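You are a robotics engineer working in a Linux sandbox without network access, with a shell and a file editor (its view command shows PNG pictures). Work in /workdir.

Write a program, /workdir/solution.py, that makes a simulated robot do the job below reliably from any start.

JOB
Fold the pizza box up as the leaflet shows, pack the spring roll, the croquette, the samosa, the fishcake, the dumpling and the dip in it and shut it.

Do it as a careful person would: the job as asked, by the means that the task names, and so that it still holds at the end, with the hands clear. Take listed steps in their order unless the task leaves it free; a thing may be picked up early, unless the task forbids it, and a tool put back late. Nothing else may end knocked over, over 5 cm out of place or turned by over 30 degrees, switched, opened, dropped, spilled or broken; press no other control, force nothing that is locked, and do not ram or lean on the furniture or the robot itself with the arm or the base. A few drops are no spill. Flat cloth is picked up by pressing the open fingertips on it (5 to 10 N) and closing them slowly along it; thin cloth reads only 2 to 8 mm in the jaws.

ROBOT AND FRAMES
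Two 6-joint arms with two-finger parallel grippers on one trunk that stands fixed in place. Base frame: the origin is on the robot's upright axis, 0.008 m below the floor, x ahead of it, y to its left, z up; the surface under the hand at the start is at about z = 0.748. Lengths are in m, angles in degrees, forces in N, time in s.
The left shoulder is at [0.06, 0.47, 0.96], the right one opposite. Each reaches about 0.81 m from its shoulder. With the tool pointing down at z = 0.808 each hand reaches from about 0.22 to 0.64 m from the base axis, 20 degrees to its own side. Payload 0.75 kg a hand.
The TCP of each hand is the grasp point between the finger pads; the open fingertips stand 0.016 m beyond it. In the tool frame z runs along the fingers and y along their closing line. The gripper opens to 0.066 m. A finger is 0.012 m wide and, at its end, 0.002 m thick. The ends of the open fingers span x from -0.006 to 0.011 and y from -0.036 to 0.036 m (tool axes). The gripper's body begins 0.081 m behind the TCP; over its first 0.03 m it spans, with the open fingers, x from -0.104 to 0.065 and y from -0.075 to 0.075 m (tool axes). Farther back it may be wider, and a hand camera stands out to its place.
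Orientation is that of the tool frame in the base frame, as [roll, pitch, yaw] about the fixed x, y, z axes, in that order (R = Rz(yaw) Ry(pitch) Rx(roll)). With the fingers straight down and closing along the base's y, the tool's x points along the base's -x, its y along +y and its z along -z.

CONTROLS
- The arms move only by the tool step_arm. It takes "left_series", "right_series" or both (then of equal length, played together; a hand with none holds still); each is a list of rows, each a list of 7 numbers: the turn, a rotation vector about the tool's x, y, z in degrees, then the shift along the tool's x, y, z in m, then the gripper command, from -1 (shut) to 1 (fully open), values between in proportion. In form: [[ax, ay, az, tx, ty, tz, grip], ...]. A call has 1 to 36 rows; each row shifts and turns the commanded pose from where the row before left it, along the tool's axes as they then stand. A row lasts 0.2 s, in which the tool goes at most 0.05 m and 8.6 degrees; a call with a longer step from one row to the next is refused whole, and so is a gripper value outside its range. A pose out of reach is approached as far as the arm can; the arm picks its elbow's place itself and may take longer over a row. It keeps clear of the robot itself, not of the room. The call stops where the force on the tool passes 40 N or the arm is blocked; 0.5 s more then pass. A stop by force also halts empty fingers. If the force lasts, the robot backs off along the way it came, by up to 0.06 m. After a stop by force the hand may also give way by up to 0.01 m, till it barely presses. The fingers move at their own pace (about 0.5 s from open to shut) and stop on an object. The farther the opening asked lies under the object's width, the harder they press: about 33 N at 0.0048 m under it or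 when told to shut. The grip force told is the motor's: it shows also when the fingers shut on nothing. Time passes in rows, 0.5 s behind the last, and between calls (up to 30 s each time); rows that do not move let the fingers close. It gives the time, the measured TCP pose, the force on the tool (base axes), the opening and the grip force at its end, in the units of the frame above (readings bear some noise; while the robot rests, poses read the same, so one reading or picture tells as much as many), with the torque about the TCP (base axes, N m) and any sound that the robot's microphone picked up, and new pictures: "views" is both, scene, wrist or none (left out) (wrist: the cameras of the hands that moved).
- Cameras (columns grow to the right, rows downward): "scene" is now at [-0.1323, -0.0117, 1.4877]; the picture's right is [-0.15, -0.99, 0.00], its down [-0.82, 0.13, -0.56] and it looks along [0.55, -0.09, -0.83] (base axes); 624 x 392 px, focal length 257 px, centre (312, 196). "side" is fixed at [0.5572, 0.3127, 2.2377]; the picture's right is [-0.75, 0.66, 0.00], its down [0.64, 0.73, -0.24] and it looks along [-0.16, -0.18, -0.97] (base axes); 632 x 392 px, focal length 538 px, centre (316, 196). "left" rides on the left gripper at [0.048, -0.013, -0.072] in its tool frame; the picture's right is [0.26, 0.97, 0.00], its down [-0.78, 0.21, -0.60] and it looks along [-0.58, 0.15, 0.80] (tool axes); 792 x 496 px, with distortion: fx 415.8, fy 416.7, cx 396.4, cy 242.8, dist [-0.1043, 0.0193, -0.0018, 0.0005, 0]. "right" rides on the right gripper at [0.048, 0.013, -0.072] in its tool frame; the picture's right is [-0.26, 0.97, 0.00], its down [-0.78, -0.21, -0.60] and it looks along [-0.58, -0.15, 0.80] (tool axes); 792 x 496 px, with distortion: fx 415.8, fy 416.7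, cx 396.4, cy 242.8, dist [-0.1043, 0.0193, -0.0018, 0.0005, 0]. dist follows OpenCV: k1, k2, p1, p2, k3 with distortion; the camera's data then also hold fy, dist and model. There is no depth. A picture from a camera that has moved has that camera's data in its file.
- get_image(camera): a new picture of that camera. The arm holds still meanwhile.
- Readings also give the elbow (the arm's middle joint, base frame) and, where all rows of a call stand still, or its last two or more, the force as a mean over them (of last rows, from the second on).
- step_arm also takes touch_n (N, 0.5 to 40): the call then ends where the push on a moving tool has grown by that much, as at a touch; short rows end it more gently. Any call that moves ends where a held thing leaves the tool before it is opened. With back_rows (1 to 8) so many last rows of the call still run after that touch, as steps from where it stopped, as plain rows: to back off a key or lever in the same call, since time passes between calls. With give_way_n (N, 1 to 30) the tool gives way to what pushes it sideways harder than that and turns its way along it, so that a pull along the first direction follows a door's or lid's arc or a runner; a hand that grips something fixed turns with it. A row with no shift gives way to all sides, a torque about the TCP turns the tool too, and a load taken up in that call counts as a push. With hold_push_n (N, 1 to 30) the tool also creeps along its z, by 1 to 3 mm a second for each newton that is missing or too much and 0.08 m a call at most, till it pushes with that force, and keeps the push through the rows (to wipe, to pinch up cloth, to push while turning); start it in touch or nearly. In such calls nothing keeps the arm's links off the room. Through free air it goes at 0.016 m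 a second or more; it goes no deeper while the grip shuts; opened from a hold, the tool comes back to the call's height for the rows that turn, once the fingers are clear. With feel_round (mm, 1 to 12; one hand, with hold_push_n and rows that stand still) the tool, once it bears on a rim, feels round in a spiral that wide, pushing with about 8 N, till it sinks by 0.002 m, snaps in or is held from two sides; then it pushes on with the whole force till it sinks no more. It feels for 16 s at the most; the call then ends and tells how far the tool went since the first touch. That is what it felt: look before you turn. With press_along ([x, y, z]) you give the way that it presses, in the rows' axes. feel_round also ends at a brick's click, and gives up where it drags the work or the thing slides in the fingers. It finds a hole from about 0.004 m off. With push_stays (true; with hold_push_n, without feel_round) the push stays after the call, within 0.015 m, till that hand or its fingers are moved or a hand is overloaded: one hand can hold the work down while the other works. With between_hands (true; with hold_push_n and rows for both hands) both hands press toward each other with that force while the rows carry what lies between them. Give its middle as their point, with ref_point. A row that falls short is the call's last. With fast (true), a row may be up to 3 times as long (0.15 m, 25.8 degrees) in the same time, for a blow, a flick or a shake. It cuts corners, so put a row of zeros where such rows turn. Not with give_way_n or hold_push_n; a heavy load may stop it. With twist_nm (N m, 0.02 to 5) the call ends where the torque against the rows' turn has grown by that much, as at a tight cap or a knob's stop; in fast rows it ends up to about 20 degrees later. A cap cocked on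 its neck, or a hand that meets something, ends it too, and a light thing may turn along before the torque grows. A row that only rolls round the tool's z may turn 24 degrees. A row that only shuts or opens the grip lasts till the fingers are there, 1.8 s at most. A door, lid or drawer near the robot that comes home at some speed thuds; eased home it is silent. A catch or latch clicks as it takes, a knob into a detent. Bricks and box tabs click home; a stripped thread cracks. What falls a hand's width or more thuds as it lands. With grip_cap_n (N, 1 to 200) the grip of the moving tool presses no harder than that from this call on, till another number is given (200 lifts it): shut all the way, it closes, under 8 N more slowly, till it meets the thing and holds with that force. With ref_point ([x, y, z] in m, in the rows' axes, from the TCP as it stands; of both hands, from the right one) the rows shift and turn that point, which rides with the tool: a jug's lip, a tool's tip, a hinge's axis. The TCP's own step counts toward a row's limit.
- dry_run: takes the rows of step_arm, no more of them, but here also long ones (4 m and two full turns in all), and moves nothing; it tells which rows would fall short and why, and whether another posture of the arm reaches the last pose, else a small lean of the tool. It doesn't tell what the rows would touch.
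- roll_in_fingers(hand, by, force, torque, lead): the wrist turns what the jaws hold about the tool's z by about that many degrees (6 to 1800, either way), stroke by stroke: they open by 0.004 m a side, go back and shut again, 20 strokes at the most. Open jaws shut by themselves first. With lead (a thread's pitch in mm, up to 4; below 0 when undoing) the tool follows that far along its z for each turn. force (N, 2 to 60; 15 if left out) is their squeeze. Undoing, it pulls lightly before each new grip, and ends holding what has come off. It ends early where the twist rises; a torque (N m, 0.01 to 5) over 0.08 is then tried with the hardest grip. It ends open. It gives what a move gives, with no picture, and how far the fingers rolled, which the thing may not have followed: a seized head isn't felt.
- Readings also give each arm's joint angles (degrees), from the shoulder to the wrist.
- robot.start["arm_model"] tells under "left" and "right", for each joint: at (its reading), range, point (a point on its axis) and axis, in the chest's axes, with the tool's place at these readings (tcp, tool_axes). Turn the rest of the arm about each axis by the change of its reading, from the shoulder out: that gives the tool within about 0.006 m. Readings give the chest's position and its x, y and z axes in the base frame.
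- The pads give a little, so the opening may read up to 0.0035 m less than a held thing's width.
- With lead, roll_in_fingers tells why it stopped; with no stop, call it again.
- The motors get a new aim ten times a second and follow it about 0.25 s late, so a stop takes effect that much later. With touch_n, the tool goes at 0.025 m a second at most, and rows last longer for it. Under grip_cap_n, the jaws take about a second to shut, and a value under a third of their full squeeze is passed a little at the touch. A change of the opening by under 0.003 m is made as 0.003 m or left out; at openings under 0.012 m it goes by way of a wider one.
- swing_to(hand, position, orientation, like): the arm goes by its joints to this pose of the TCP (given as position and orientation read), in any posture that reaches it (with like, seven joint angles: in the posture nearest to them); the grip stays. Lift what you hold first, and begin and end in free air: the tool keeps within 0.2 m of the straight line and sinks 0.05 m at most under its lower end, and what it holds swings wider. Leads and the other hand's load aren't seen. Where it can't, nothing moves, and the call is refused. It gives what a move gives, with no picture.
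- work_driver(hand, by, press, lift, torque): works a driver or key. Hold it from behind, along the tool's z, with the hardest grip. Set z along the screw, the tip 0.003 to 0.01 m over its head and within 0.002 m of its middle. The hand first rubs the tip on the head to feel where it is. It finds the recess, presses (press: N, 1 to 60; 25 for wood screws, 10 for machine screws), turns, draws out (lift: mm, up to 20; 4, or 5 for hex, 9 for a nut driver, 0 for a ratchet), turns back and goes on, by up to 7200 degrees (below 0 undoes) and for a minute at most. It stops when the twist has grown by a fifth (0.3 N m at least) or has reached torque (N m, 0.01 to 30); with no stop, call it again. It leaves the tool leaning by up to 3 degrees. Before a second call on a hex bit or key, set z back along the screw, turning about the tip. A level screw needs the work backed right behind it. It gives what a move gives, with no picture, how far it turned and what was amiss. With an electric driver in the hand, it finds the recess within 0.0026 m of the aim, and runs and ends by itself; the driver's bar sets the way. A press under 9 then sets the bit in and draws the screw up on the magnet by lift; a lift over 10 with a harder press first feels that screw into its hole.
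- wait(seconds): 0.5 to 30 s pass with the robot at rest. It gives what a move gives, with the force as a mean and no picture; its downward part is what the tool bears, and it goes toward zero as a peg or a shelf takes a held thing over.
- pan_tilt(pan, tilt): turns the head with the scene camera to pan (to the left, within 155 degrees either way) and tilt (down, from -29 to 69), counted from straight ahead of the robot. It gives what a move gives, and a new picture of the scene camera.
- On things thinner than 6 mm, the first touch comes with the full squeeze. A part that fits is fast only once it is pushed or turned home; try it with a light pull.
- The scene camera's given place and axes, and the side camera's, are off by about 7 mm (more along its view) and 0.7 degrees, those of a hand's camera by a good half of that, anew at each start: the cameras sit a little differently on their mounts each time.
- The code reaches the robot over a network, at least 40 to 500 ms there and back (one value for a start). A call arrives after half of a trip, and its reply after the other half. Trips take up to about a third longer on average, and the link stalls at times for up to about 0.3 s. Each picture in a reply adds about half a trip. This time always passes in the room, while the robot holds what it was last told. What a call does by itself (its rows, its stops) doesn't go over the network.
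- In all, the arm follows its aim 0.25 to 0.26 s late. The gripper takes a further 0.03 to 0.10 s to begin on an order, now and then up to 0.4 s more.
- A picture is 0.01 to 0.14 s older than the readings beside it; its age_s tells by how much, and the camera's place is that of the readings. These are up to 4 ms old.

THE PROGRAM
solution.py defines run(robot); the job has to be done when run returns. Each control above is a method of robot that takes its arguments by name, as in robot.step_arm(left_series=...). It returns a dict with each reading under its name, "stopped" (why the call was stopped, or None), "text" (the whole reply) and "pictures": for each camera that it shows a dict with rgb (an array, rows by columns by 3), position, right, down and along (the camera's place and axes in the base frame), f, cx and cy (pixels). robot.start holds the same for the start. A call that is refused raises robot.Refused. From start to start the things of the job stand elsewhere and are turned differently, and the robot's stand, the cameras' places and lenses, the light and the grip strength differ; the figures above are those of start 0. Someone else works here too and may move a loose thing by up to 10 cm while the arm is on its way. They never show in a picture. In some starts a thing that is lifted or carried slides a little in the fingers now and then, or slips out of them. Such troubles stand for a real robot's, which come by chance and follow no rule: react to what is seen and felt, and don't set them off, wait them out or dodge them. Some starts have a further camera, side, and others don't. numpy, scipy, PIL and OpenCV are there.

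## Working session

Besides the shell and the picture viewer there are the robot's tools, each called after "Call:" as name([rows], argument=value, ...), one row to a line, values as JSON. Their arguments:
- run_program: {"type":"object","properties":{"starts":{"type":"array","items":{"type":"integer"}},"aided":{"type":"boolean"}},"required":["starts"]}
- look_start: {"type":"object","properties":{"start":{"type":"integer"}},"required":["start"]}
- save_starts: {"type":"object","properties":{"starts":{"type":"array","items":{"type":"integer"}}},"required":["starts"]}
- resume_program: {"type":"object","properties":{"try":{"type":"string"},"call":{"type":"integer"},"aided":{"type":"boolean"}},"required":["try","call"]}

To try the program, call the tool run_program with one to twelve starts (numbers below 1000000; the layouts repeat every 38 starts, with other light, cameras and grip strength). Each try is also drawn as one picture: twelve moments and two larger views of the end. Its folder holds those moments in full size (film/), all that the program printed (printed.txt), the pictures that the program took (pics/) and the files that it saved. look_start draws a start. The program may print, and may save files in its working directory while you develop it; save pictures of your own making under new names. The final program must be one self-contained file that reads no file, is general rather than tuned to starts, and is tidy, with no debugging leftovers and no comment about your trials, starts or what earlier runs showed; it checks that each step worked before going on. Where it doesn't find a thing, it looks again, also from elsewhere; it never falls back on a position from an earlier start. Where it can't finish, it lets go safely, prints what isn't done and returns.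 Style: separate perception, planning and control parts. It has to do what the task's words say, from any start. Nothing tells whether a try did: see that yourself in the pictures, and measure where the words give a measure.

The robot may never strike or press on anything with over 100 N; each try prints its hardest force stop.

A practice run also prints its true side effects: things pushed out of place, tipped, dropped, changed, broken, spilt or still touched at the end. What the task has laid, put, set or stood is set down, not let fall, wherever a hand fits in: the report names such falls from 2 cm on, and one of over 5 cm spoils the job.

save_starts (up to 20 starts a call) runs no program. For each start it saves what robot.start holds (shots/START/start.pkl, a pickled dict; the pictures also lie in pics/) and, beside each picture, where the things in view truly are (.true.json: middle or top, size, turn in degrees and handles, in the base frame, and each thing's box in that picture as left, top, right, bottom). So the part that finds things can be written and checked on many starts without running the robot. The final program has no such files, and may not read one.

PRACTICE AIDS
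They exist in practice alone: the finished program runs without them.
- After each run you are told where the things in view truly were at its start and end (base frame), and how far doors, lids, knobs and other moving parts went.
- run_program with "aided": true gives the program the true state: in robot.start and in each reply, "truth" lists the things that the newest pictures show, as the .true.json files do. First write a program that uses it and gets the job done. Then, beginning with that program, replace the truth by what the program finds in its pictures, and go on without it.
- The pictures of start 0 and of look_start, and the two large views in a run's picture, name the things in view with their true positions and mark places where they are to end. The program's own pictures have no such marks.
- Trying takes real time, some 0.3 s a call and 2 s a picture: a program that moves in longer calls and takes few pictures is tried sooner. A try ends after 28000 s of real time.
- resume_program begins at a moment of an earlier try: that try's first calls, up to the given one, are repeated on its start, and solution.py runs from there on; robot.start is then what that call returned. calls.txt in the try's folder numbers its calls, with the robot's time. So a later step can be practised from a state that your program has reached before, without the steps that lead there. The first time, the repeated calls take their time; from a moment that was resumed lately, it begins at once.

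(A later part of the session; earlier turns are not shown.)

Call:
run_program(starts=[91,167,205,243,281,395,15,96,210,271,81,3896])

```text
start 91: the program ran to its end; ended at 1650 s after 785 calls; force stops 0; side effects: snack board was pushed out of place; picture: runs/107_start91/film.png
truly, at the start (base frame, m): pizza box middle [0.626, 0.273, 0.734], turned -25.0 degrees; spring roll middle [0.344, -0.023, 0.754], turned -136.0 degrees; pizza box inside top [0.627, 0.275, 0.735], turned -25.0 degrees; croquette middle [0.357, -0.101, 0.755], turned -145.0 degrees; samosa middle [0.432, -0.057, 0.753], turned -130.0 degrees; fishcake middle [0.404, -0.166, 0.751], turned -140.0 degrees; dumpling middle [0.479, -0.123, 0.755], turned -148.0 degrees; dip middle [0.493, -0.202, 0.758], turned -125.0 degrees; chopping board middle [0.42, -0.114, 0.737], turned -140.0 degrees; pizza box left front ear middle [0.455, 0.206, 0.734], turned to -0.0 degrees (shut 90.0, open 0.0); pizza box inner wall middle [0.547, 0.101, 0.734], turned to 0.0 degrees (shut 90.0, open 0.0); pizza box wall top middle [0.558, 0.127, 0.734], turned to -0.0 degrees (shut 90.0, open 0.0); pizza box front wall middle [0.571, 0.153, 0.734], turned to -0.0 degrees (shut 90.0, open 0.0); pizza box left side middle [0.51, 0.327, 0.734], turned to 0.0 degrees (shut 90.0, open 0.0)
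truly, at the end (base frame, m): pizza box middle [0.502, 0.182, 0.734], turned 8.0 degrees; spring roll middle [0.288, -0.073, 0.754], turned -137.0 degrees; pizza box inside top [0.502, 0.184, 0.736], turned 8.0 degrees; croquette middle [0.299, -0.151, 0.755], turned -146.0 degrees; samosa middle [0.375, -0.108, 0.753], turned -131.0 degrees; fishcake middle [0.346, -0.216, 0.751], turned -141.0 degrees; dumpling middle [0.421, -0.175, 0.755], turned -149.0 degrees; dip middle [0.434, -0.254, 0.758], turned -126.0 degrees; pizza box left lid wing middle [0.351, 0.427, 0.734], turned to 0.0 degrees (shut 90.0, open 0.0); pizza box left back ear middle [0.412, 0.273, 0.764], turned to 92.7 degrees (shut 90.0, open 0.0); pizza box lid middle [0.468, 0.439, 0.734], turned to -0.3 degrees (shut 90.0, open 0.0); pizza box lid flap middle [0.452, 0.56, 0.734], turned to 0.1 degrees (shut 90.0, open 0.0); pizza box back wall middle [0.485, 0.313, 0.734], turned to 0.2 degrees (shut 90.0, open 0.0); pizza box left side middle [0.397, 0.168, 0.759], turned to 79.8 degrees (shut 90.0, open 0.0); chopping board middle [0.362, -0.165, 0.737], turned -141.0 degrees; pizza box right back ear middle [0.564, 0.293, 0.763], turned to 93.3 degrees (shut 90.0, open 0.0)
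truly, parts that move: pizza box left front ear turns from 90 (shut) to 0 (open) degrees: -0 at the start, -1.6 to 158.8 on the way, 92.4 at the end; pizza box inner wall turns from 90 (shut) to 0 (open) degrees: 0 at the start, 0 to 0.5 on the way, 0 at the end; pizza box wall top turns from 90 (shut) to 0 (open) degrees: -0 at the start, -0.1 to 0.6 on the way, -0 at the end; pizza box front wall turns from 90 (shut) to 0 (open) degrees: -0 at the start, -0.4 to 0.6 on the way, 0 at the end; pizza box left side turns from 90 (shut) to 0 (open) degrees: 0 at the start, 0 to 133.7 on the way, 79.8 at the end; pizza box left back ear turns from 90 (shut) to 0 (open) degrees: 0 at the start, 0 to 157.5 on the way, 92.7 at the end; pizza box left lid wing turns from 90 (shut) to 0 (open) degrees: 0 at the start, 0 to 0 on the way, 0 at the end; pizza box lid turns from 90 (shut) to 0 (open) degrees: -0 at the start, -2.8 to 0.1 on the way, -0.3 at the end
Trying to roll the front wall over: the box could not be brought to a place where the hands can work on it
Trying to roll the front wall over: the box could not be brought to a place where the hands can work on it
Trying to roll the front wall over: the box could not be brought to a place where the hands can work on it
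Trying to roll the front wall over: the box could not be brought to a place where the hands can work on it
Trying to roll the front wall over: the box could not be brought to a place where the hands can work on it
Trying to roll the front wall over: the box could not be brought to a place where the hands can work on it
Trying to roll the front wall over: the box could not be brought to a place where the hands can work on it
Trying to roll the front wall over: the box could not be brought to a place where the hands can work on it
Trying to roll the front wall over: the box could not be brought to a place where the hands can work on it

start 167: the program ran to its end; ended at 2441 s after 1225 calls; force stops 3, the hardest at 41 N; side effects: none; picture: runs/107_start167/film.png
truly, at the start (base frame, m): pizza box middle [0.626, 0.274, 0.738], turned -25.0 degrees; spring roll middle [0.344, -0.023, 0.758], turned -136.0 degrees; pizza box inside top [0.627, 0.275, 0.74], turned -25.0 degrees; croquette middle [0.357, -0.101, 0.759], turned -145.0 degrees; samosa middle [0.432, -0.057, 0.757], turned -130.0 degrees; fishcake middle [0.404, -0.165, 0.756], turned -140.0 degrees; dumpling middle [0.479, -0.123, 0.76], turned -148.0 degrees; dip middle [0.493, -0.202, 0.762], turned -125.0 degrees; chopping board middle [0.42, -0.114, 0.742], turned -140.0 degrees; pizza box left front ear middle [0.455, 0.206, 0.738], turned to -0.0 degrees (shut 90.0, open 0.0); pizza box left side middle [0.51, 0.327, 0.738], turned to 0.0 degrees (shut 90.0, open 0.0); pizza box inner wall middle [0.547, 0.101, 0.738], turned to 0.0 degrees (shut 90.0, open 0.0); pizza box wall top middle [0.558, 0.127, 0.738], turned to -0.0 degrees (shut 90.0, open 0.0); pizza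 box front wall middle [0.57, 0.153, 0.738], turned to -0.0 degrees (shut 90.0, open 0.0); pizza box left back ear middle [0.566, 0.446, 0.738], turned to 0.0 degrees (shut 90.0, open 0.0); pizza box right front ear middle [0.686, 0.1, 0.738], turned to -0.0 degrees (shut 90.0, open 0.0)
truly, at the end (base frame, m): pizza box middle [0.476, 0.158, 0.738], turned -20.0 degrees; spring roll middle [0.44, 0.212, 0.751], turned -109.0 degrees; croquette middle [0.529, 0.158, 0.752], turned -110.0 degrees; samosa middle [0.503, 0.215, 0.75], turned -77.0 degrees; fishcake middle [0.475, 0.153, 0.749], turned -132.0 degrees; dumpling middle [0.498, 0.102, 0.753], turned -168.0 degrees; dip middle [0.425, 0.123, 0.755], turned -117.0 degrees; chopping board middle [0.415, -0.117, 0.742], turned -141.0 degrees; pizza box left front ear middle [0.372, 0.086, 0.764], turned to 89.6 degrees (shut 90.0, open 0.0); pizza box wall top middle [0.44, 0.061, 0.789], turned to 90.9 degrees (shut 90.0, open 0.0); pizza box front wall middle [0.439, 0.058, 0.764], turned to 89.4 degrees (shut 90.0, open 0.0); pizza box left back ear middle [0.443, 0.28, 0.764], turned to 89.5 degrees (shut 90.0, open 0.0); pizza box inner wall middle [0.441, 0.064, 0.764], turned to 88.3 degrees (shut 90.0, open 0.0); pizza box lid flap middle [0.443, 0.068, 0.761], turned to 86.7 degrees (shut 90.0, open 0.0); pizza box left lid wing middle [0.387, 0.194, 0.765], turned to 92.9 degrees (shut 90.0, open 0.0); pizza box left side middle [0.381, 0.193, 0.764], turned to 89.5 degrees (shut 90.0, open 0.0)
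truly, parts that move: pizza box left front ear turns from 90 (shut) to 0 (open) degrees: -0 at the start, -5.7 to 157.9 on the way, 89.6 at the end; pizza box left side turns from 90 (shut) to 0 (open) degrees: 0 at the start, 0 to 138.2 on the way, 89.5 at the end; pizza box inner wall turns from 90 (shut) to 0 (open) degrees: 0 at the start, 0 to 109.2 on the way, 88.3 at the end; pizza box wall top turns from 90 (shut) to 0 (open) degrees: -0 at the start, -0.1 to 97 on the way, 90.9 at the end; pizza box front wall turns from 90 (shut) to 0 (open) degrees: -0 at the start, -2.2 to 91.3 on the way, 89.4 at the end; pizza box left back ear turns from 90 (shut) to 0 (open) degrees: 0 at the start, -5.7 to 157 on the way, 89.5 at the end; pizza box right front ear turns from 90 (shut) to 0 (open) degrees: -0 at the start, -8.4 to 155.7 on the way, 89.6 at the end; pizza box left lid wing turns from 90 (shut) to 0 (open) degrees: 0 at the start, 0 to 161 on the way, 92.9 at the end
Trying to roll the front wall over: a pose is out of the left arm's reach
Trying to shut the box: the lid was not seen clearly
Trying to see that the board is in its place: the right arm was stopped in row 10 (right hand): the force on the tool passed its limit at 40 N (the readings are from after the stop); the commanded pose is now the measured one
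Trying to see that the board is in its place: the right arm was stopped in row 13 (right hand): the force on the tool passed its limit at 41 N (the readings are from after the stop); the commanded pose is now the measured one
Trying to see that the board is in its place: the right arm was stopped in row 14 (right hand): the force on the tool passed its limit at 40 N (the readings are from after the stop); the commanded pose is now the measured one

start 205: the program ran to its end; ended at 2181 s after 1133 calls; force stops 0; side effects: none; picture: runs/107_start205/film.png
truly, at the start (base frame, m): pizza box middle [0.626, 0.273, 0.745], turned -25.0 degrees; spring roll middle [0.344, -0.023, 0.766], turned -136.0 degrees; pizza box inside top [0.627, 0.275, 0.747], turned -25.0 degrees; croquette middle [0.357, -0.101, 0.767], turned -145.0 degrees; samosa middle [0.432, -0.057, 0.764], turned -130.0 degrees; fishcake middle [0.404, -0.166, 0.763], turned -140.0 degrees; dumpling middle [0.479, -0.123, 0.767], turned -148.0 degrees; dip middle [0.493, -0.202, 0.769], turned -125.0 degrees; chopping board middle [0.42, -0.114, 0.749], turned -140.0 degrees; pizza box left front ear middle [0.455, 0.206, 0.745], turned to -0.0 degrees (shut 90.0, open 0.0); pizza box inner wall middle [0.547, 0.101, 0.745], turned to 0.0 degrees (shut 90.0, open 0.0); pizza box wall top middle [0.558, 0.127, 0.745], turned to -0.0 degrees (shut 90.0, open 0.0); pizza box front wall middle [0.571, 0.153, 0.745], turned to -0.0 degrees (shut 90.0, open 0.0); pizza box left side middle [0.51, 0.327, 0.745], turned to 0.0 degrees (shut 90.0, open 0.0)
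truly, at the end (base frame, m): pizza box middle [0.45, 0.136, 0.745], turned -16.0 degrees; spring roll middle [0.408, 0.182, 0.759], turned -105.0 degrees; pizza box inside top [0.451, 0.137, 0.747], turned -16.0 degrees; croquette middle [0.504, 0.136, 0.76], turned -105.0 degrees; samosa middle [0.474, 0.194, 0.757], turned -70.0 degrees; fishcake middle [0.456, 0.13, 0.756], turned -128.0 degrees; dumpling middle [0.472, 0.08, 0.76], turned -141.0 degrees; dip middle [0.403, 0.099, 0.762], turned -113.0 degrees; chopping board middle [0.393, -0.144, 0.749], turned -141.0 degrees; pizza box wall top middle [0.422, 0.036, 0.797], turned to 89.4 degrees (shut 90.0, open 0.0); pizza box right front ear middle [0.491, 0.016, 0.771], turned to 89.6 degrees (shut 90.0, open 0.0); pizza box front wall middle [0.421, 0.033, 0.771], turned to 89.4 degrees (shut 90.0, open 0.0); pizza box inner wall middle [0.423, 0.04, 0.772], turned to 89.8 degrees (shut 90.0, open 0.0); pizza box lid flap middle [0.424, 0.044, 0.769], turned to 87.2 degrees (shut 90.0, open 0.0); pizza box left front ear middle [0.352, 0.056, 0.771], turned to 89.6 degrees (shut 90.0, open 0.0); pizza box right side middle [0.548, 0.108, 0.771], turned to 89.5 degrees (shut 90.0, open 0.0)
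truly, parts that move: pizza box left front ear turns from 90 (shut) to 0 (open) degrees: -0 at the start, -7.3 to 159.1 on the way, 89.6 at the end; pizza box inner wall turns from 90 (shut) to 0 (open) degrees: 0 at the start, 0 to 108.9 on the way, 89.8 at the end; pizza box wall top turns from 90 (shut) to 0 (open) degrees: -0 at the start, -0.1 to 98.2 on the way, 89.4 at the end; pizza box front wall turns from 90 (shut) to 0 (open) degrees: -0 at the start, -0.8 to 91.3 on the way, 89.4 at the end; pizza box left side turns from 90 (shut) to 0 (open) degrees: 0 at the start, 0 to 139 on the way, 89.7 at the end; pizza box left back ear turns from 90 (shut) to 0 (open) degrees: 0 at the start, -6.8 to 158.7 on the way, 89.5 at the end; pizza box left lid wing turns from 90 (shut) to 0 (open) degrees: 0 at the start, 0 to 160.2 on the way, 93.2 at the end; pizza box lid turns from 90 (shut) to 0 (open) degrees: -0 at the start, -3 to 92.8 on the way, 92.8 at the end

start 243: the program ran to its end; ended at 2237 s after 1145 calls; force stops 0; side effects: none; picture: runs/107_start243/film.png
truly, at the start (base frame, m): pizza box middle [0.626, 0.273, 0.734], turned -25.0 degrees; spring roll middle [0.344, -0.023, 0.754], turned -136.0 degrees; pizza box inside top [0.627, 0.275, 0.736], turned -25.0 degrees; croquette middle [0.357, -0.101, 0.755], turned -145.0 degrees; samosa middle [0.432, -0.057, 0.753], turned -130.0 degrees; fishcake middle [0.404, -0.166, 0.752], turned -140.0 degrees; dumpling middle [0.479, -0.123, 0.756], turned -148.0 degrees; dip middle [0.493, -0.202, 0.758], turned -125.0 degrees; chopping board middle [0.42, -0.114, 0.738], turned -140.0 degrees; pizza box left front ear middle [0.455, 0.206, 0.734], turned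 to -0.0 degrees (shut 90.0, open 0.0); pizza box inner wall middle [0.547, 0.101, 0.734], turned to 0.0 degrees (shut 90.0, open 0.0); pizza box left side middle [0.51, 0.327, 0.734], turned to 0.0 degrees (shut 90.0, open 0.0); pizza box wall top middle [0.558, 0.127, 0.734], turned to -0.0 degrees (shut 90.0, open 0.0); pizza box front wall middle [0.571, 0.153, 0.734], turned to -0.0 degrees (shut 90.0, open 0.0)
truly, at the end (base frame, m): pizza box middle [0.444, 0.134, 0.734], turned -16.0 degrees; spring roll middle [0.403, 0.185, 0.747], turned 74.0 degrees; pizza box inside top [0.444, 0.136, 0.736], turned -16.0 degrees; croquette middle [0.501, 0.132, 0.748], turned -106.0 degrees; samosa middle [0.464, 0.198, 0.746], turned -47.0 degrees; fishcake middle [0.442, 0.13, 0.745], turned -156.0 degrees; dumpling middle [0.472, 0.081, 0.749], turned -135.0 degrees; dip middle [0.394, 0.097, 0.751], turned -112.0 degrees; chopping board middle [0.413, -0.152, 0.738], turned -141.0 degrees; pizza box left back ear middle [0.402, 0.254, 0.76], turned to 89.5 degrees (shut 90.0, open 0.0); pizza box wall top middle [0.415, 0.035, 0.785], turned to 90.3 degrees (shut 90.0, open 0.0); pizza box front wall middle [0.414, 0.031, 0.76], turned to 89.4 degrees (shut 90.0, open 0.0); pizza box inner wall middle [0.416, 0.038, 0.76], turned to 88.9 degrees (shut 90.0, open 0.0); pizza box left front ear middle [0.345, 0.055, 0.76], turned to 89.6 degrees (shut 90.0, open 0.0); pizza box lid flap middle [0.417, 0.042, 0.757], turned to 87.1 degrees (shut 90.0, open 0.0); pizza box right front ear middle [0.484, 0.014, 0.76], turned to 89.6 degrees (shut 90.0, open 0.0)
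truly, parts that move: pizza box left front ear turns from 90 (shut) to 0 (open) degrees: -0 at the start, -8.7 to 157.4 on the way, 89.6 at the end; pizza box inner wall turns from 90 (shut) to 0 (open) degrees: 0 at the start, 0 to 107.1 on the way, 88.9 at the end; pizza box left side turns from 90 (shut) to 0 (open) degrees: 0 at the start, 0 to 139.5 on the way, 89.5 at the end; pizza box wall top turns from 90 (shut) to 0 (open) degrees: -0 at the start, -0.1 to 98.7 on the way, 90.3 at the end; pizza box front wall turns from 90 (shut) to 0 (open) degrees: -0 at the start, -1.1 to 91.4 on the way, 89.4 at the end; pizza box left back ear turns from 90 (shut) to 0 (open) degrees: 0 at the start, -7.8 to 159.5 on the way, 89.5 at the end; pizza box left lid wing turns from 90 (shut) to 0 (open) degrees: 0 at the start, 0 to 161.9 on the way, 93.2 at the end; pizza box lid turns from 90 (shut) to 0 (open) degrees: -0 at the start, -3 to 93 on the way, 93 at the end

start 281: the program ran to its end; ended at 1760 s after 599 calls; force stops 0; side effects: pizza box on the floor; snack board was pushed out of place; picture: runs/107_start281/film.png
truly, at the start (base frame, m): pizza box middle [0.626, 0.274, 0.742], turned -25.0 degrees; spring roll middle [0.344, -0.023, 0.762], turned -136.0 degrees; pizza box inside top [0.627, 0.275, 0.743], turned -25.0 degrees; croquette middle [0.357, -0.101, 0.763], turned -145.0 degrees; samosa middle [0.432, -0.057, 0.761], turned -130.0 degrees; fishcake middle [0.404, -0.165, 0.759], turned -140.0 degrees; dumpling middle [0.479, -0.123, 0.763], turned -148.0 degrees; dip middle [0.493, -0.202, 0.766], turned -125.0 degrees; chopping board middle [0.42, -0.114, 0.745], turned -140.0 degrees; pizza box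 left front ear middle [0.455, 0.206, 0.742], turned to -0.0 degrees (shut 90.0, open 0.0); pizza box inner wall middle [0.547, 0.101, 0.742], turned to 0.0 degrees (shut 90.0, open 0.0); pizza box wall top middle [0.558, 0.127, 0.742], turned to -0.0 degrees (shut 90.0, open 0.0); pizza box front wall middle [0.57, 0.153, 0.742], turned to -0.0 degrees (shut 90.0, open 0.0); pizza box left side middle [0.51, 0.327, 0.742], turned to 0.0 degrees (shut 90.0, open 0.0)
truly, at the end (base frame, m): pizza box middle [0.643, 0.467, 0.002], turned 132.0 degrees; spring roll middle [0.309, -0.063, 0.762], turned -137.0 degrees; pizza box inside top [0.641, 0.466, 0.004], turned 132.0 degrees; croquette middle [0.321, -0.141, 0.763], turned -146.0 degrees; samosa middle [0.397, -0.098, 0.761], turned -131.0 degrees; fishcake middle [0.367, -0.206, 0.759], turned -141.0 degrees; dumpling middle [0.443, -0.164, 0.763], turned -149.0 degrees; dip middle [0.456, -0.243, 0.766], turned -126.0 degrees; chopping board middle [0.383, -0.155, 0.745], turned -141.0 degrees
truly, parts that move: pizza box left front ear turns from 90 (shut) to 0 (open) degrees: -0 at the start, -5.5 to 40.7 on the way, 2.2 at the end; pizza box inner wall turns from 90 (shut) to 0 (open) degrees: 0 at the start, 0 to 1.2 on the way, 1 at the end; pizza box wall top turns from 90 (shut) to 0 (open) degrees: -0 at the start, -0 to 1.9 on the way, 0.7 at the end; pizza box front wall turns from 90 (shut) to 0 (open) degrees: -0 at the start, -3 to 0.6 on the way, 0.6 at the end; pizza box left side turns from 90 (shut) to 0 (open) degrees: 0 at the start, -0.1 to 138.1 on the way, 74.4 at the end; pizza box left back ear turns from 90 (shut) to 0 (open) degrees: 0 at the start, -5.5 to 0 on the way, -1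 at the end; pizza box left lid wing turns from 90 (shut) to 0 (open) degrees: 0 at the start, 0 to 0 on the way, 0 at the end; pizza box lid turns from 90 (shut) to 0 (open) degrees: -0 at the start, -2.9 to -0 on the way, -2.9 at the end
Trying to fold the ears in: the box was not seen clearly
Trying to fold the ears in: the box was not seen clearly
Trying to fold the ears in: the box was not seen clearly
Trying to fold the ears in: the box was not seen clearly
Trying to fold the ears in: the box was not seen clearly
Trying to fold the ears in: the box was not seen clearly
Trying to fold the ears in: the box was not seen clearly
Trying to fold the ears in: the box was not seen clearly
Trying to fold the ears in: the box was not seen clearly

start 395: the program ran to its end; ended at 2880 s after 1429 calls; force stops 2, the hardest at 40 N; side effects: none; picture: runs/107_start395/film.png
truly, at the start (base frame, m): pizza box middle [0.626, 0.273, 0.744], turned -25.0 degrees; spring roll middle [0.344, -0.023, 0.764], turned -136.0 degrees; pizza box inside top [0.627, 0.275, 0.745], turned -25.0 degrees; croquette middle [0.357, -0.101, 0.765], turned -145.0 degrees; samosa middle [0.432, -0.057, 0.763], turned -130.0 degrees; fishcake middle [0.404, -0.166, 0.761], turned -140.0 degrees; dumpling middle [0.479, -0.123, 0.765], turned -148.0 degrees; dip middle [0.493, -0.202, 0.768], turned -125.0 degrees; chopping board middle [0.42, -0.114, 0.747], turned -140.0 degrees; pizza box left front ear middle [0.455, 0.206, 0.744], turned to -0.0 degrees (shut 90.0, open 0.0); pizza box left side middle [0.51, 0.327, 0.744], turned to 0.0 degrees (shut 90.0, open 0.0); pizza box wall top middle [0.558, 0.127, 0.744], turned to -0.0 degrees (shut 90.0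, open 0.0); pizza box inner wall middle [0.547, 0.101, 0.744], turned to 0.0 degrees (shut 90.0, open 0.0); pizza box front wall middle [0.571, 0.153, 0.744], turned to -0.0 degrees (shut 90.0, open 0.0); pizza box left back ear middle [0.566, 0.446, 0.744], turned to 0.0 degrees (shut 90.0, open 0.0); pizza box right front ear middle [0.686, 0.1, 0.744], turned to -0.0 degrees (shut 90.0, open 0.0)
truly, at the end (base frame, m): pizza box middle [0.487, 0.157, 0.744], turned -17.0 degrees; spring roll middle [0.447, 0.205, 0.757], turned -106.0 degrees; pizza box inside top [0.487, 0.158, 0.745], turned -17.0 degrees; croquette middle [0.544, 0.161, 0.758], turned -106.0 degrees; samosa middle [0.511, 0.214, 0.756], turned -75.0 degrees; fishcake middle [0.483, 0.152, 0.754], turned -128.0 degrees; dumpling middle [0.511, 0.1, 0.758], turned -136.0 degrees; dip middle [0.437, 0.12, 0.761], turned -113.0 degrees; chopping board middle [0.414, -0.117, 0.747], turned -141.0 degrees; pizza box left front ear middle [0.388, 0.078, 0.77], turned to 89.6 degrees (shut 90.0, open 0.0); pizza box left back ear middle [0.447, 0.277, 0.77], turned to 89.5 degrees (shut 90.0, open 0.0); pizza box wall top middle [0.457, 0.057, 0.795], turned to 81.4 degrees (shut 90.0, open 0.0); pizza box front wall middle [0.456, 0.054, 0.769], turned to 89.5 degrees (shut 90.0, open 0.0); pizza box inner wall middle [0.458, 0.061, 0.771], turned to 97.7 degrees (shut 90.0, open 0.0); pizza box lid flap middle [0.459, 0.065, 0.767], turned to 85.6 degrees (shut 90.0, open 0.0); pizza box left lid wing middle [0.396, 0.188, 0.771], turned to 93.4 degrees (shut 90.0, open 0.0)
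truly, parts that move: pizza box left front ear turns from 90 (shut) to 0 (open) degrees: -0 at the start, -6.8 to 157.2 on the way, 89.6 at the end; pizza box left side turns from 90 (shut) to 0 (open) degrees: 0 at the start, 0 to 138.8 on the way, 89.6 at the end; pizza box wall top turns from 90 (shut) to 0 (open) degrees: -0 at the start, -0.1 to 97.9 on the way, 81.4 at the end; pizza box inner wall turns from 90 (shut) to 0 (open) degrees: 0 at the start, 0 to 109.8 on the way, 97.7 at the end; pizza box front wall turns from 90 (shut) to 0 (open) degrees: -0 at the start, -1.4 to 91.3 on the way, 89.5 at the end; pizza box left back ear turns from 90 (shut) to 0 (open) degrees: 0 at the start, -6.8 to 157.4 on the way, 89.5 at the end; pizza box right front ear turns from 90 (shut) to 0 (open) degrees: -0 at the start, -7.1 to 157.9 on the way, 89.6 at the end; pizza box left lid wing turns from 90 (shut) to 0 (open) degrees: 0 at the start, 0 to 160.9 on the way, 93.4 at the end
Trying to roll the front wall over: a pose is out of the left arm's reach
Trying to roll the front wall over: a pose is out of the left arm's reach
Trying to roll the front wall over: a pose is out of the left arm's reach
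Trying to roll the front wall over: a pose is out of the left arm's reach
Trying to roll the front wall over: a pose is out of the left arm's reach
Trying to see that the board is in its place: the right arm was stopped in row 10 (right hand): the force on the tool passed its limit at 40 N (the readings are from after the stop); the commanded pose is now the measured one
Trying to see that the board is in its place: the right arm was stopped in row 15 (right hand): the force on the tool passed its limit at 40 N (the readings are from after the stop); the commanded pose is now the measured one

start 15: the program ran to its end; ended at 2246 s after 1092 calls; force stops 1, the hardest at 40 N; side effects: none; picture: runs/107_start15/film.png
truly, at the start (base frame, m): pizza box middle [0.563, 0.196, 0.733], turned -25.0 degrees; spring roll middle [0.281, -0.101, 0.753], turned -136.0 degrees; pizza box inside top [0.564, 0.197, 0.734], turned -25.0 degrees; croquette middle [0.294, -0.178, 0.754], turned -145.0 degrees; samosa middle [0.369, -0.135, 0.752], turned -130.0 degrees; fishcake middle [0.341, -0.243, 0.75], turned -140.0 degrees; dumpling middle [0.416, -0.201, 0.754], turned -148.0 degrees; dip middle [0.43, -0.28, 0.757], turned -125.0 degrees; pizza box left front ear middle [0.392, 0.129, 0.733], turned to -0.0 degrees (shut 90.0, open 0.0); chopping board middle [0.357, -0.191, 0.736], turned -140.0 degrees; pizza box wall top middle [0.495, 0.049, 0.733], turned to -0.0 degrees (shut 90.0, open 0.0); pizza box inner wall middle [0.484, 0.024, 0.733], turned to 0.0 degrees (shut 90.0, open 0.0); pizza box front wall middle [0.507, 0.076, 0.733], turned to -0.0 degrees (shut 90.0, open 0.0); pizza box left side middle [0.447, 0.249,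 0.733], turned to 0.0 degrees (shut 90.0, open 0.0); pizza box right front ear middle [0.623, 0.022, 0.733], turned to -0.0 degrees (shut 90.0, open 0.0); pizza box left back ear middle [0.503, 0.369, 0.733], turned to 0.0 degrees (shut 90.0, open 0.0)
truly, at the end (base frame, m): pizza box middle [0.473, 0.09, 0.733], turned -16.0 degrees; spring roll middle [0.431, 0.142, 0.746], turned 77.0 degrees; pizza box inside top [0.473, 0.092, 0.734], turned -16.0 degrees; croquette middle [0.534, 0.09, 0.747], turned -98.0 degrees; samosa middle [0.5, 0.149, 0.745], turned -78.0 degrees; fishcake middle [0.472, 0.088, 0.743], turned -126.0 degrees; dumpling middle [0.498, 0.037, 0.747], turned -167.0 degrees; dip middle [0.419, 0.05, 0.75], turned -115.0 degrees; pizza box left back ear middle [0.432, 0.21, 0.758], turned to 89.8 degrees (shut 90.0, open 0.0); chopping board middle [0.357, -0.191, 0.736], turned -140.0 degrees; pizza box back wall middle [0.503, 0.193, 0.758], turned to 88.8 degrees (shut 90.0, open 0.0); pizza box left lid wing middle [0.381, 0.12, 0.761], turned to 93.2 degrees (shut 90.0, open 0.0); pizza box left side middle [0.375, 0.119, 0.758], turned to 89.9 degrees (shut 90.0, open 0.0)
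truly, parts that move: pizza box left front ear turns from 90 (shut) to 0 (open) degrees: -0 at the start, -4.7 to 158.1 on the way, 89.6 at the end; pizza box wall top turns from 90 (shut) to 0 (open) degrees: -0 at the start, -0.1 to 97 on the way, 90 at the end; pizza box inner wall turns from 90 (shut) to 0 (open) degrees: 0 at the start, 0 to 108.4 on the way, 89.2 at the end; pizza box front wall turns from 90 (shut) to 0 (open) degrees: -0 at the start, -1.5 to 91.3 on the way, 89.4 at the end; pizza box left side turns from 90 (shut) to 0 (open) degrees: 0 at the start, 0 to 137.7 on the way, 89.9 at the end; pizza box right front ear turns from 90 (shut) to 0 (open) degrees: -0 at the start, -7.3 to 158.6 on the way, 89.6 at the end; pizza box left back ear turns from 90 (shut) to 0 (open) degrees: 0 at the start, -4.9 to 157.1 on the way, 89.8 at the end; pizza box back wall turns from 90 (shut) to 0 (open) degrees: -0 at the start, -2.9 to 90.6 on the way, 88.8 at the end
Trying to fold the sides up: the left arm was stopped in row 2 (left hand): the force on the tool passed its limit at 40 N (the readings are from after the stop); the commanded pose is now the measured one

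start 96: the program ran to its end; ended at 2525 s after 1617 calls; force stops 0; side effects: none; picture: runs/107_start96/film.png
truly, at the start (base frame, m): pizza box middle [0.405, 0.352, 0.749], turned -13.0 degrees; spring roll middle [0.378, 0.019, 0.77], turned -137.0 degrees; pizza box inside top [0.405, 0.353, 0.751], turned -13.0 degrees; croquette middle [0.39, -0.059, 0.771], turned -146.0 degrees; samosa middle [0.466, -0.015, 0.768], turned -131.0 degrees; fishcake middle [0.437, -0.124, 0.767], turned -141.0 degrees; dumpling middle [0.512, -0.081, 0.771], turned -149.0 degrees; dip middle [0.526, -0.161, 0.773], turned -126.0 degrees; chopping board middle [0.453, -0.072, 0.753], turned -141.0 degrees; pizza box inner wall middle [0.363, 0.167, 0.749], turned to 0.0 degrees (shut 90.0, open 0.0); pizza box wall top middle [0.369, 0.194, 0.749], turned to -0.0 degrees (shut 90.0, open 0.0); pizza box front wall middle [0.376, 0.223, 0.749], turned to -0.0 degrees (shut 90.0, open 0.0); pizza box left front ear middle [0.252, 0.25, 0.749], turned to -0.0 degrees (shut 90.0, open 0.0); pizza box right front ear middle [0.5, 0.195, 0.749], turned to -0.0 degrees (shut 90.0, open 0.0); pizza box left side middle [0.28, 0.379, 0.749], turned to 0.0 degrees (shut 90.0, open 0.0); pizza box right side middle [0.529, 0.324, 0.749], turned to 0.0 degrees (shut 90.0, open 0.0)
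truly, at the end (base frame, m): pizza box middle [0.323, 0.199, 0.749], turned -9.0 degrees; spring roll middle [0.278, 0.235, 0.763], turned -99.0 degrees; pizza box inside top [0.323, 0.201, 0.751], turned -9.0 degrees; croquette middle [0.415, -0.087, 0.771], turned -144.0 degrees; samosa middle [0.49, -0.042, 0.768], turned -129.0 degrees; fishcake middle [0.464, -0.151, 0.767], turned -139.0 degrees; dumpling middle [0.538, -0.107, 0.771], turned -147.0 degrees; dip middle [0.553, -0.186, 0.773], turned -124.0 degrees; pizza box lid flap middle [0.369, 0.503, 0.913], turned to 76.4 degrees (shut 90.0, open 0.0); pizza box left lid wing middle [0.262, 0.435, 0.853], turned to 92.5 degrees (shut 90.0, open 0.0); pizza box lid middle [0.358, 0.43, 0.834], turned to 5.0 degrees (shut 90.0, open 0.0); pizza box right lid wing middle [0.452, 0.406, 0.853], turned to 91.7 degrees (shut 90.0, open 0.0); pizza box left back ear middle [0.266, 0.31, 0.775], turned to 92.9 degrees (shut 90.0, open 0.0); pizza box back wall middle [0.342, 0.326, 0.763], turned to 30.5 degrees (shut 90.0, open 0.0); pizza box right back ear middle [0.41, 0.289, 0.775], turned to 92.4 degrees (shut 90.0, open 0.0); pizza box left side middle [0.223, 0.214, 0.775], turned to 90.0 degrees (shut 90.0, open 0.0)
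truly, parts that move: pizza box inner wall turns from 90 (shut) to 0 (open) degrees: 0 at the start, -0.1 to 108.7 on the way, 95.7 at the end; pizza box wall top turns from 90 (shut) to 0 (open) degrees: -0 at the start, -0 to 97.9 on the way, 83.5 at the end; pizza box front wall turns from 90 (shut) to 0 (open) degrees: -0 at the start, -2.3 to 91.3 on the way, 89.5 at the end; pizza box left front ear turns from 90 (shut) to 0 (open) degrees: -0 at the start, -5.4 to 156.2 on the way, 89.6 at the end; pizza box right front ear turns from 90 (shut) to 0 (open) degrees: -0 at the start, -14.3 to 155.7 on the way, 89.6 at the end; pizza box left side turns from 90 (shut) to 0 (open) degrees: 0 at the start, 0 to 138.1 on the way, 90 at the end; pizza box right side turns from 90 (shut) to 0 (open) degrees: 0 at the start, 0 to 142 on the way, 90.1 at the end; pizza box back wall turns from 90 (shut) to 0 (open) degrees: -0 at the start, -4.7 to 82 on the way, 30.5 at the end
Trying to pack the croquette: the croquette did not get into the box
Trying to pack the croquette: the croquette did not get into the box
Trying to pack the croquette: the croquette did not get into the box
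Trying to pack the croquette: the croquette did not get into the box
Trying to pack the croquette: the croquette did not get into the box
Trying to pack the croquette: the croquette did not get into the box
Trying to pack the croquette: the croquette did not get into the box
Trying to pack the croquette: the croquette did not get into the box
Trying to pack the croquette: the croquette did not get into the box

start 210: the program ran to its end; ended at 2285 s after 1079 calls; force stops 0; side effects: none; picture: runs/107_start210/film.png
truly, at the start (base frame, m): pizza box middle [0.405, 0.352, 0.75], turned -13.0 degrees; spring roll middle [0.378, 0.019, 0.77], turned -137.0 degrees; pizza box inside top [0.405, 0.353, 0.752], turned -13.0 degrees; croquette middle [0.39, -0.059, 0.771], turned -146.0 degrees; samosa middle [0.466, -0.016, 0.769], turned -131.0 degrees; fishcake middle [0.437, -0.124, 0.768], turned -141.0 degrees; dumpling middle [0.512, -0.081, 0.772], turned -149.0 degrees; dip middle [0.526, -0.161, 0.774], turned -126.0 degrees; pizza box wall top middle [0.37, 0.194, 0.75], turned to -0.0 degrees (shut 90.0, open 0.0); pizza box front wall middle [0.376, 0.223, 0.75], turned to -0.0 degrees (shut 90.0, open 0.0); pizza box inner wall middle [0.363, 0.167, 0.75], turned to 0.0 degrees (shut 90.0, open 0.0); pizza box right front ear middle [0.5, 0.195, 0.75], turned to -0.0 degrees (shut 90.0, open 0.0); pizza box left front ear middle [0.252, 0.25, 0.75], turned to -0.0 degrees (shut 90.0, open 0.0); pizza box right side middle [0.529, 0.324, 0.75], turned to 0.0 degrees (shut 90.0, open 0.0); pizza box left side middle [0.281, 0.379, 0.75], turned to 0.0 degrees (shut 90.0, open 0.0); chopping board middle [0.453, -0.072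, 0.754], turned -141.0 degrees
truly, at the end (base frame, m): pizza box middle [0.335, 0.194, 0.75], turned -8.0 degrees; spring roll middle [0.289, 0.235, 0.763], turned -97.0 degrees; croquette middle [0.392, 0.207, 0.764], turned -98.0 degrees; samosa middle [0.339, 0.241, 0.762], turned 86.0 degrees; fishcake middle [0.337, 0.189, 0.761], turned -117.0 degrees; dumpling middle [0.368, 0.14, 0.765], turned -123.0 degrees; dip middle [0.289, 0.149, 0.767], turned -134.0 degrees; pizza box left back ear middle [0.277, 0.307, 0.776], turned to 89.5 degrees (shut 90.0, open 0.0); pizza box back wall middle [0.35, 0.3, 0.776], turned to 88.8 degrees (shut 90.0, open 0.0); pizza box right back ear middle [0.422, 0.286, 0.776], turned to 89.5 degrees (shut 90.0, open 0.0); pizza box lid middle [0.336, 0.2, 0.798], turned to 93.0 degrees (shut 90.0, open 0.0); pizza box left lid wing middle [0.24, 0.21, 0.777], turned to 92.8 degrees (shut 90.0, open 0.0); pizza box left side middle [0.234, 0.208, 0.776], turned to 89.5 degrees (shut 90.0, open 0.0); pizza box right lid wing middle [0.431, 0.184, 0.777], turned to 92.0 degrees (shut 90.0, open 0.0); pizza box right side middle [0.436, 0.18, 0.776], turned to 89.5 degrees (shut 90.0, open 0.0); pizza box wall top middle [0.321, 0.091, 0.801], turned to 88.4 degrees (shut 90.0, open 0.0)
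truly, parts that move: pizza box wall top turns from 90 (shut) to 0 (open) degrees: -0 at the start, -0 to 97.8 on the way, 88.4 at the end; pizza box front wall turns from 90 (shut) to 0 (open) degrees: -0 at the start, -1.3 to 91.3 on the way, 89.4 at the end; pizza box inner wall turns from 90 (shut) to 0 (open) degrees: 0 at the start, 0 to 105 on the way, 90.7 at the end; pizza box right front ear turns from 90 (shut) to 0 (open) degrees: -0 at the start, -10.7 to 158 on the way, 89.6 at the end; pizza box left front ear turns from 90 (shut) to 0 (open) degrees: -0 at the start, -2.4 to 157.2 on the way, 89.6 at the end; pizza box right side turns from 90 (shut) to 0 (open) degrees: 0 at the start, 0 to 140.3 on the way, 89.5 at the end; pizza box left side turns from 90 (shut) to 0 (open) degrees: 0 at the start, -0.1 to 136 on the way, 89.5 at the end; pizza box back wall turns from 90 (shut) to 0 (open) degrees: -0 at the start, -3.1 to 90.6 on the way, 88.8 at the end

start 271: the program ran to its end; ended at 1739 s after 850 calls; force stops 0; side effects: snack board was pushed out of place; picture: runs/107_start271/film.png
truly, at the start (base frame, m): pizza box middle [0.636, 0.309, 0.748], turned -58.0 degrees; spring roll middle [0.495, 0.017, 0.769], turned 174.0 degrees; pizza box inside top [0.638, 0.31, 0.75], turned -58.0 degrees; croquette middle [0.444, -0.043, 0.769], turned 165.0 degrees; samosa middle [0.526, -0.072, 0.767], turned -180.0 degrees; fishcake middle [0.425, -0.121, 0.766], turned 170.0 degrees; dumpling middle [0.506, -0.151, 0.77], turned 162.0 degrees; dip middle [0.455, -0.213, 0.772], turned -175.0 degrees; pizza box inner wall middle [0.476, 0.208, 0.748], turned to 0.0 degrees (shut 90.0, open 0.0); chopping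 board middle [0.475, -0.099, 0.752], turned 170.0 degrees; pizza box wall top middle [0.5, 0.223, 0.748], turned to -0.0 degrees (shut 90.0, open 0.0); pizza box front wall middle [0.524, 0.239, 0.748], turned to -0.0 degrees (shut 90.0, open 0.0); pizza box left front ear middle [0.456, 0.346, 0.748], turned to -0.0 degrees (shut 90.0, open 0.0); pizza box right front ear middle [0.592, 0.131, 0.748], turned to -0.0 degrees (shut 90.0, open 0.0); pizza box left side middle [0.568, 0.417, 0.748], turned to 0.0 degrees (shut 90.0, open 0.0)
truly, at the end (base frame, m): pizza box middle [0.524, 0.234, 0.748], turned -62.0 degrees; spring roll middle [0.557, 0.005, 0.769], turned 170.0 degrees; pizza box inside top [0.526, 0.235, 0.75], turned -62.0 degrees; croquette middle [0.503, -0.052, 0.769], turned 161.0 degrees; samosa middle [0.582, -0.086, 0.767], turned 176.0 degrees; fishcake middle [0.479, -0.128, 0.766], turned 166.0 degrees; dumpling middle [0.558, -0.163, 0.77], turned 161.0 degrees; dip middle [0.502, -0.221, 0.772], turned -179.0 degrees; pizza box left front ear middle [0.399, 0.254, 0.777], turned to 93.2 degrees (shut 90.0, open 0.0); pizza box left side middle [0.475, 0.327, 0.774], turned to 82.6 degrees (shut 90.0, open 0.0); pizza box left back ear middle [0.578, 0.349, 0.777], turned to 93.2 degrees (shut 90.0, open 0.0); pizza box front wall middle [0.407, 0.173, 0.748], turned to 0.0 degrees (shut 90.0, open 0.0); pizza box wall top middle [0.382, 0.159, 0.748], turned to -0.1 degrees (shut 90.0, open 0.0); pizza box inner wall middle [0.357, 0.146, 0.748], turned to 0.0 degrees (shut 90.0, open 0.0)
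truly, parts that move: pizza box inner wall turns from 90 (shut) to 0 (open) degrees: 0 at the start, 0 to 1.4 on the way, 0 at the end; pizza box wall top turns from 90 (shut) to 0 (open) degrees: -0 at the start, -0.1 to 1.1 on the way, -0.1 at the end; pizza box front wall turns from 90 (shut) to 0 (open) degrees: -0 at the start, -1.9 to 0.3 on the way, 0 at the end; pizza box left front ear turns from 90 (shut) to 0 (open) degrees: -0 at the start, -5.7 to 157.5 on the way, 93.2 at the end; pizza box right front ear turns from 90 (shut) to 0 (open) degrees: -0 at the start, -8.1 to 157.3 on the way, 92.9 at the end; pizza box left side turns from 90 (shut) to 0 (open) degrees: 0 at the start, -0.5 to 138.1 on the way, 82.6 at the end; pizza box left back ear turns from 90 (shut) to 0 (open) degrees: 0 at the start, -5.6 to 159.9 on the way, 93.2 at the end; pizza box back wall turns from 90 (shut) to 0 (open) degrees: -0 at the start, -3.1 to 0.2 on the way, 0 at the end
Trying to fold the sides up: the near side would not come up
Trying to fold the ears in: the box could not be brought to a place where the hands can work on it
Trying to fold the ears in: the box could not be brought to a place where the hands can work on it
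Trying to fold the ears in: the box could not be brought to a place where the hands can work on it
Trying to fold the ears in: the box could not be brought to a place where the hands can work on it
Trying to fold the ears in: the box could not be brought to a place where the hands can work on it
Trying to fold the ears in: the box could not be brought to a place where the hands can work on it
Trying to fold the ears in: the box could not be brought to a place where the hands can work on it
Trying to fold the ears in: the box could not be brought to a place where the hands can work on it
Trying to fold the ears in: the box could not be brought to a place where the hands can work on it

start 81: the program ran to its end; ended at 1641 s after 604 calls; force stops 1, the hardest at 40 N; side effects: pizza box on the floor; picture: runs/107_start81/film.png
truly, at the start (base frame, m): pizza box middle [0.636, 0.309, 0.733], turned -58.0 degrees; spring roll middle [0.495, 0.017, 0.753], turned 174.0 degrees; pizza box inside top [0.638, 0.31, 0.734], turned -58.0 degrees; croquette middle [0.444, -0.043, 0.754], turned 165.0 degrees; samosa middle [0.526, -0.072, 0.751], turned -180.0 degrees; fishcake middle [0.425, -0.121, 0.75], turned 170.0 degrees; dumpling middle [0.506, -0.151, 0.754], turned 162.0 degrees; dip middle [0.455, -0.213, 0.757], turned -175.0 degrees; chopping board middle [0.475, -0.099, 0.736], turned 170.0 degrees; pizza box inner wall middle [0.476, 0.208, 0.733], turned to 0.0 degrees (shut 90.0, open 0.0); pizza box wall top middle [0.5, 0.223, 0.733], turned to -0.0 degrees (shut 90.0, open 0.0); pizza box front wall middle [0.524, 0.239, 0.733], turned to -0.0 degrees (shut 90.0, open 0.0); pizza box left front ear middle [0.456,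 0.346, 0.733], turned to -0.0 degrees (shut 90.0, open 0.0); pizza box right front ear middle [0.592, 0.131, 0.733], turned to -0.0 degrees (shut 90.0, open 0.0)
truly, at the end (base frame, m): pizza box middle [0.391, 0.289, -0.007], turned -19.0 degrees; spring roll middle [0.539, 0.021, 0.753], turned 175.0 degrees; pizza box inside top [0.391, 0.291, -0.006], turned -19.0 degrees; croquette middle [0.488, -0.04, 0.754], turned 165.0 degrees; samosa middle [0.57, -0.069, 0.751], turned -180.0 degrees; fishcake middle [0.47, -0.118, 0.75], turned 170.0 degrees; dumpling middle [0.551, -0.147, 0.754], turned 165.0 degrees; dip middle [0.5, -0.209, 0.757], turned -175.0 degrees
truly, parts that move: pizza box inner wall turns from 90 (shut) to 0 (open) degrees: 0 at the start, 0 to 1.3 on the way, 1 at the end; pizza box wall top turns from 90 (shut) to 0 (open) degrees: -0 at the start, -0 to 0.3 on the way, 0.2 at the end; pizza box front wall turns from 90 (shut) to 0 (open) degrees: -0 at the start, -0 to 0.5 on the way, 0.4 at the end; pizza box left front ear turns from 90 (shut) to 0 (open) degrees: -0 at the start, -5.9 to 45.9 on the way, 2.4 at the end; pizza box right front ear turns from 90 (shut) to 0 (open) degrees: -0 at the start, -7.9 to 0.3 on the way, -1 at the end; pizza box left side turns from 90 (shut) to 0 (open) degrees: 0 at the start, -1 to 138.3 on the way, 85.1 at the end; pizza box left back ear turns from 90 (shut) to 0 (open) degrees: 0 at the start, -5.8 to 0 on the way, -1 at the end; pizza box back wall turns from 90 (shut) to 0 (open) degrees: -0 at the start, -4.5 to -0 on the way, -3.2 at the end
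Trying to fold the sides up: the left arm was stopped in row 6 (left hand): the force on the tool passed its limit at 40 N (the readings are from after the stop); the commanded pose is now the measured one
Trying to fold the ears in: the left arm was stopped in row 1 (left hand): the arm was blocked; the commanded pose is now the measured one
Trying to fold the ears in: the box was not seen clearly
Trying to fold the ears in: the box was not seen clearly
Trying to fold the ears in: the box was not seen clearly
Trying to fold the ears in: the box was not seen clearly
Trying to fold the ears in: the box was not seen clearly
Trying to fold the ears in: the box was not seen clearly
Trying to fold the ears in: the box was not seen clearly
Trying to fold the ears in: the box was not seen clearly

start 3896: the program ran to its end; ended at 2005 s after 1082 calls; force stops 1, the hardest at 40 N; side effects: none; picture: runs/107_start3896/film.png
truly, at the start (base frame, m): pizza box middle [0.458, 0.305, 0.748], turned -13.0 degrees; spring roll middle [0.431, -0.028, 0.768], turned -137.0 degrees; pizza box inside top [0.458, 0.307, 0.749], turned -13.0 degrees; croquette middle [0.443, -0.106, 0.769], turned -146.0 degrees; samosa middle [0.519, -0.062, 0.766], turned -131.0 degrees; fishcake middle [0.49, -0.171, 0.765], turned -141.0 degrees; dumpling middle [0.565, -0.128, 0.769], turned -149.0 degrees; dip middle [0.579, -0.208, 0.772], turned -126.0 degrees; pizza box inner wall middle [0.416, 0.12, 0.748], turned to 0.0 degrees (shut 90.0, open 0.0); pizza box left front ear middle [0.305, 0.203, 0.748], turned to -0.0 degrees (shut 90.0, open 0.0); pizza box wall top middle [0.423, 0.148, 0.748], turned to -0.0 degrees (shut 90.0, open 0.0); pizza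 box front wall middle [0.429, 0.176, 0.748], turned to -0.0 degrees (shut 90.0, open 0.0); chopping board middle [0.506, -0.119, 0.751], turned -141.0 degrees; pizza box left side middle [0.334, 0.333, 0.748], turned to 0.0 degrees (shut 90.0, open 0.0); pizza box right front ear middle [0.553, 0.148, 0.748], turned to -0.0 degrees (shut 90.0, open 0.0); pizza box right side middle [0.582, 0.277, 0.748], turned to 0.0 degrees (shut 90.0, open 0.0)
truly, at the end (base frame, m): pizza box middle [0.362, 0.173, 0.748], turned 4.0 degrees; spring roll middle [0.309, 0.205, 0.761], turned 95.0 degrees; pizza box inside top [0.362, 0.175, 0.749], turned 4.0 degrees; croquette middle [0.414, 0.194, 0.762], turned -86.0 degrees; samosa middle [0.364, 0.226, 0.759], turned -118.0 degrees; fishcake middle [0.36, 0.173, 0.758], turned -167.0 degrees; dumpling middle [0.403, 0.129, 0.762], turned -143.0 degrees; dip middle [0.327, 0.119, 0.765], turned -120.0 degrees; pizza box left back ear middle [0.282, 0.271, 0.773], turned to 89.5 degrees (shut 90.0, open 0.0); pizza box back wall middle [0.354, 0.28, 0.773], turned to 88.0 degrees (shut 90.0, open 0.0); pizza box right back ear middle [0.428, 0.281, 0.773], turned to 89.8 degrees (shut 90.0, open 0.0); pizza box lid middle [0.361, 0.18, 0.795], turned to 93.8 degrees (shut 90.0, open 0.0); pizza box left lid wing middle [0.266, 0.17, 0.775], turned to 93.1 degrees (shut 90.0, open 0.0); pizza box left side middle [0.26, 0.166, 0.773], turned to 89.7 degrees (shut 90.0, open 0.0); pizza box right lid wing middle [0.457, 0.183, 0.775], turned to 92.5 degrees (shut 90.0, open 0.0); pizza box right side middle [0.463, 0.18, 0.773], turned to 89.5 degrees (shut 90.0, open 0.0)
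truly, parts that move: pizza box inner wall turns from 90 (shut) to 0 (open) degrees: 0 at the start, 0 to 109.1 on the way, 91 at the end; pizza box left front ear turns from 90 (shut) to 0 (open) degrees: -0 at the start, -6.5 to 157 on the way, 89.6 at the end; pizza box wall top turns from 90 (shut) to 0 (open) degrees: -0 at the start, -0 to 98.4 on the way, 88.2 at the end; pizza box front wall turns from 90 (shut) to 0 (open) degrees: -0 at the start, -3 to 91.3 on the way, 89.4 at the end; pizza box left side turns from 90 (shut) to 0 (open) degrees: 0 at the start, -0.1 to 138.6 on the way, 89.7 at the end; pizza box right front ear turns from 90 (shut) to 0 (open) degrees: -0 at the start, -13 to 156 on the way, 89.6 at the end; pizza box right side turns from 90 (shut) to 0 (open) degrees: 0 at the start, -0.1 to 141.2 on the way, 89.5 at the end; pizza box left back ear turns from 90 (shut) to 0 (open) degrees: 0 at the start, -6.4 to 156.9 on the way, 89.5 at the end
```

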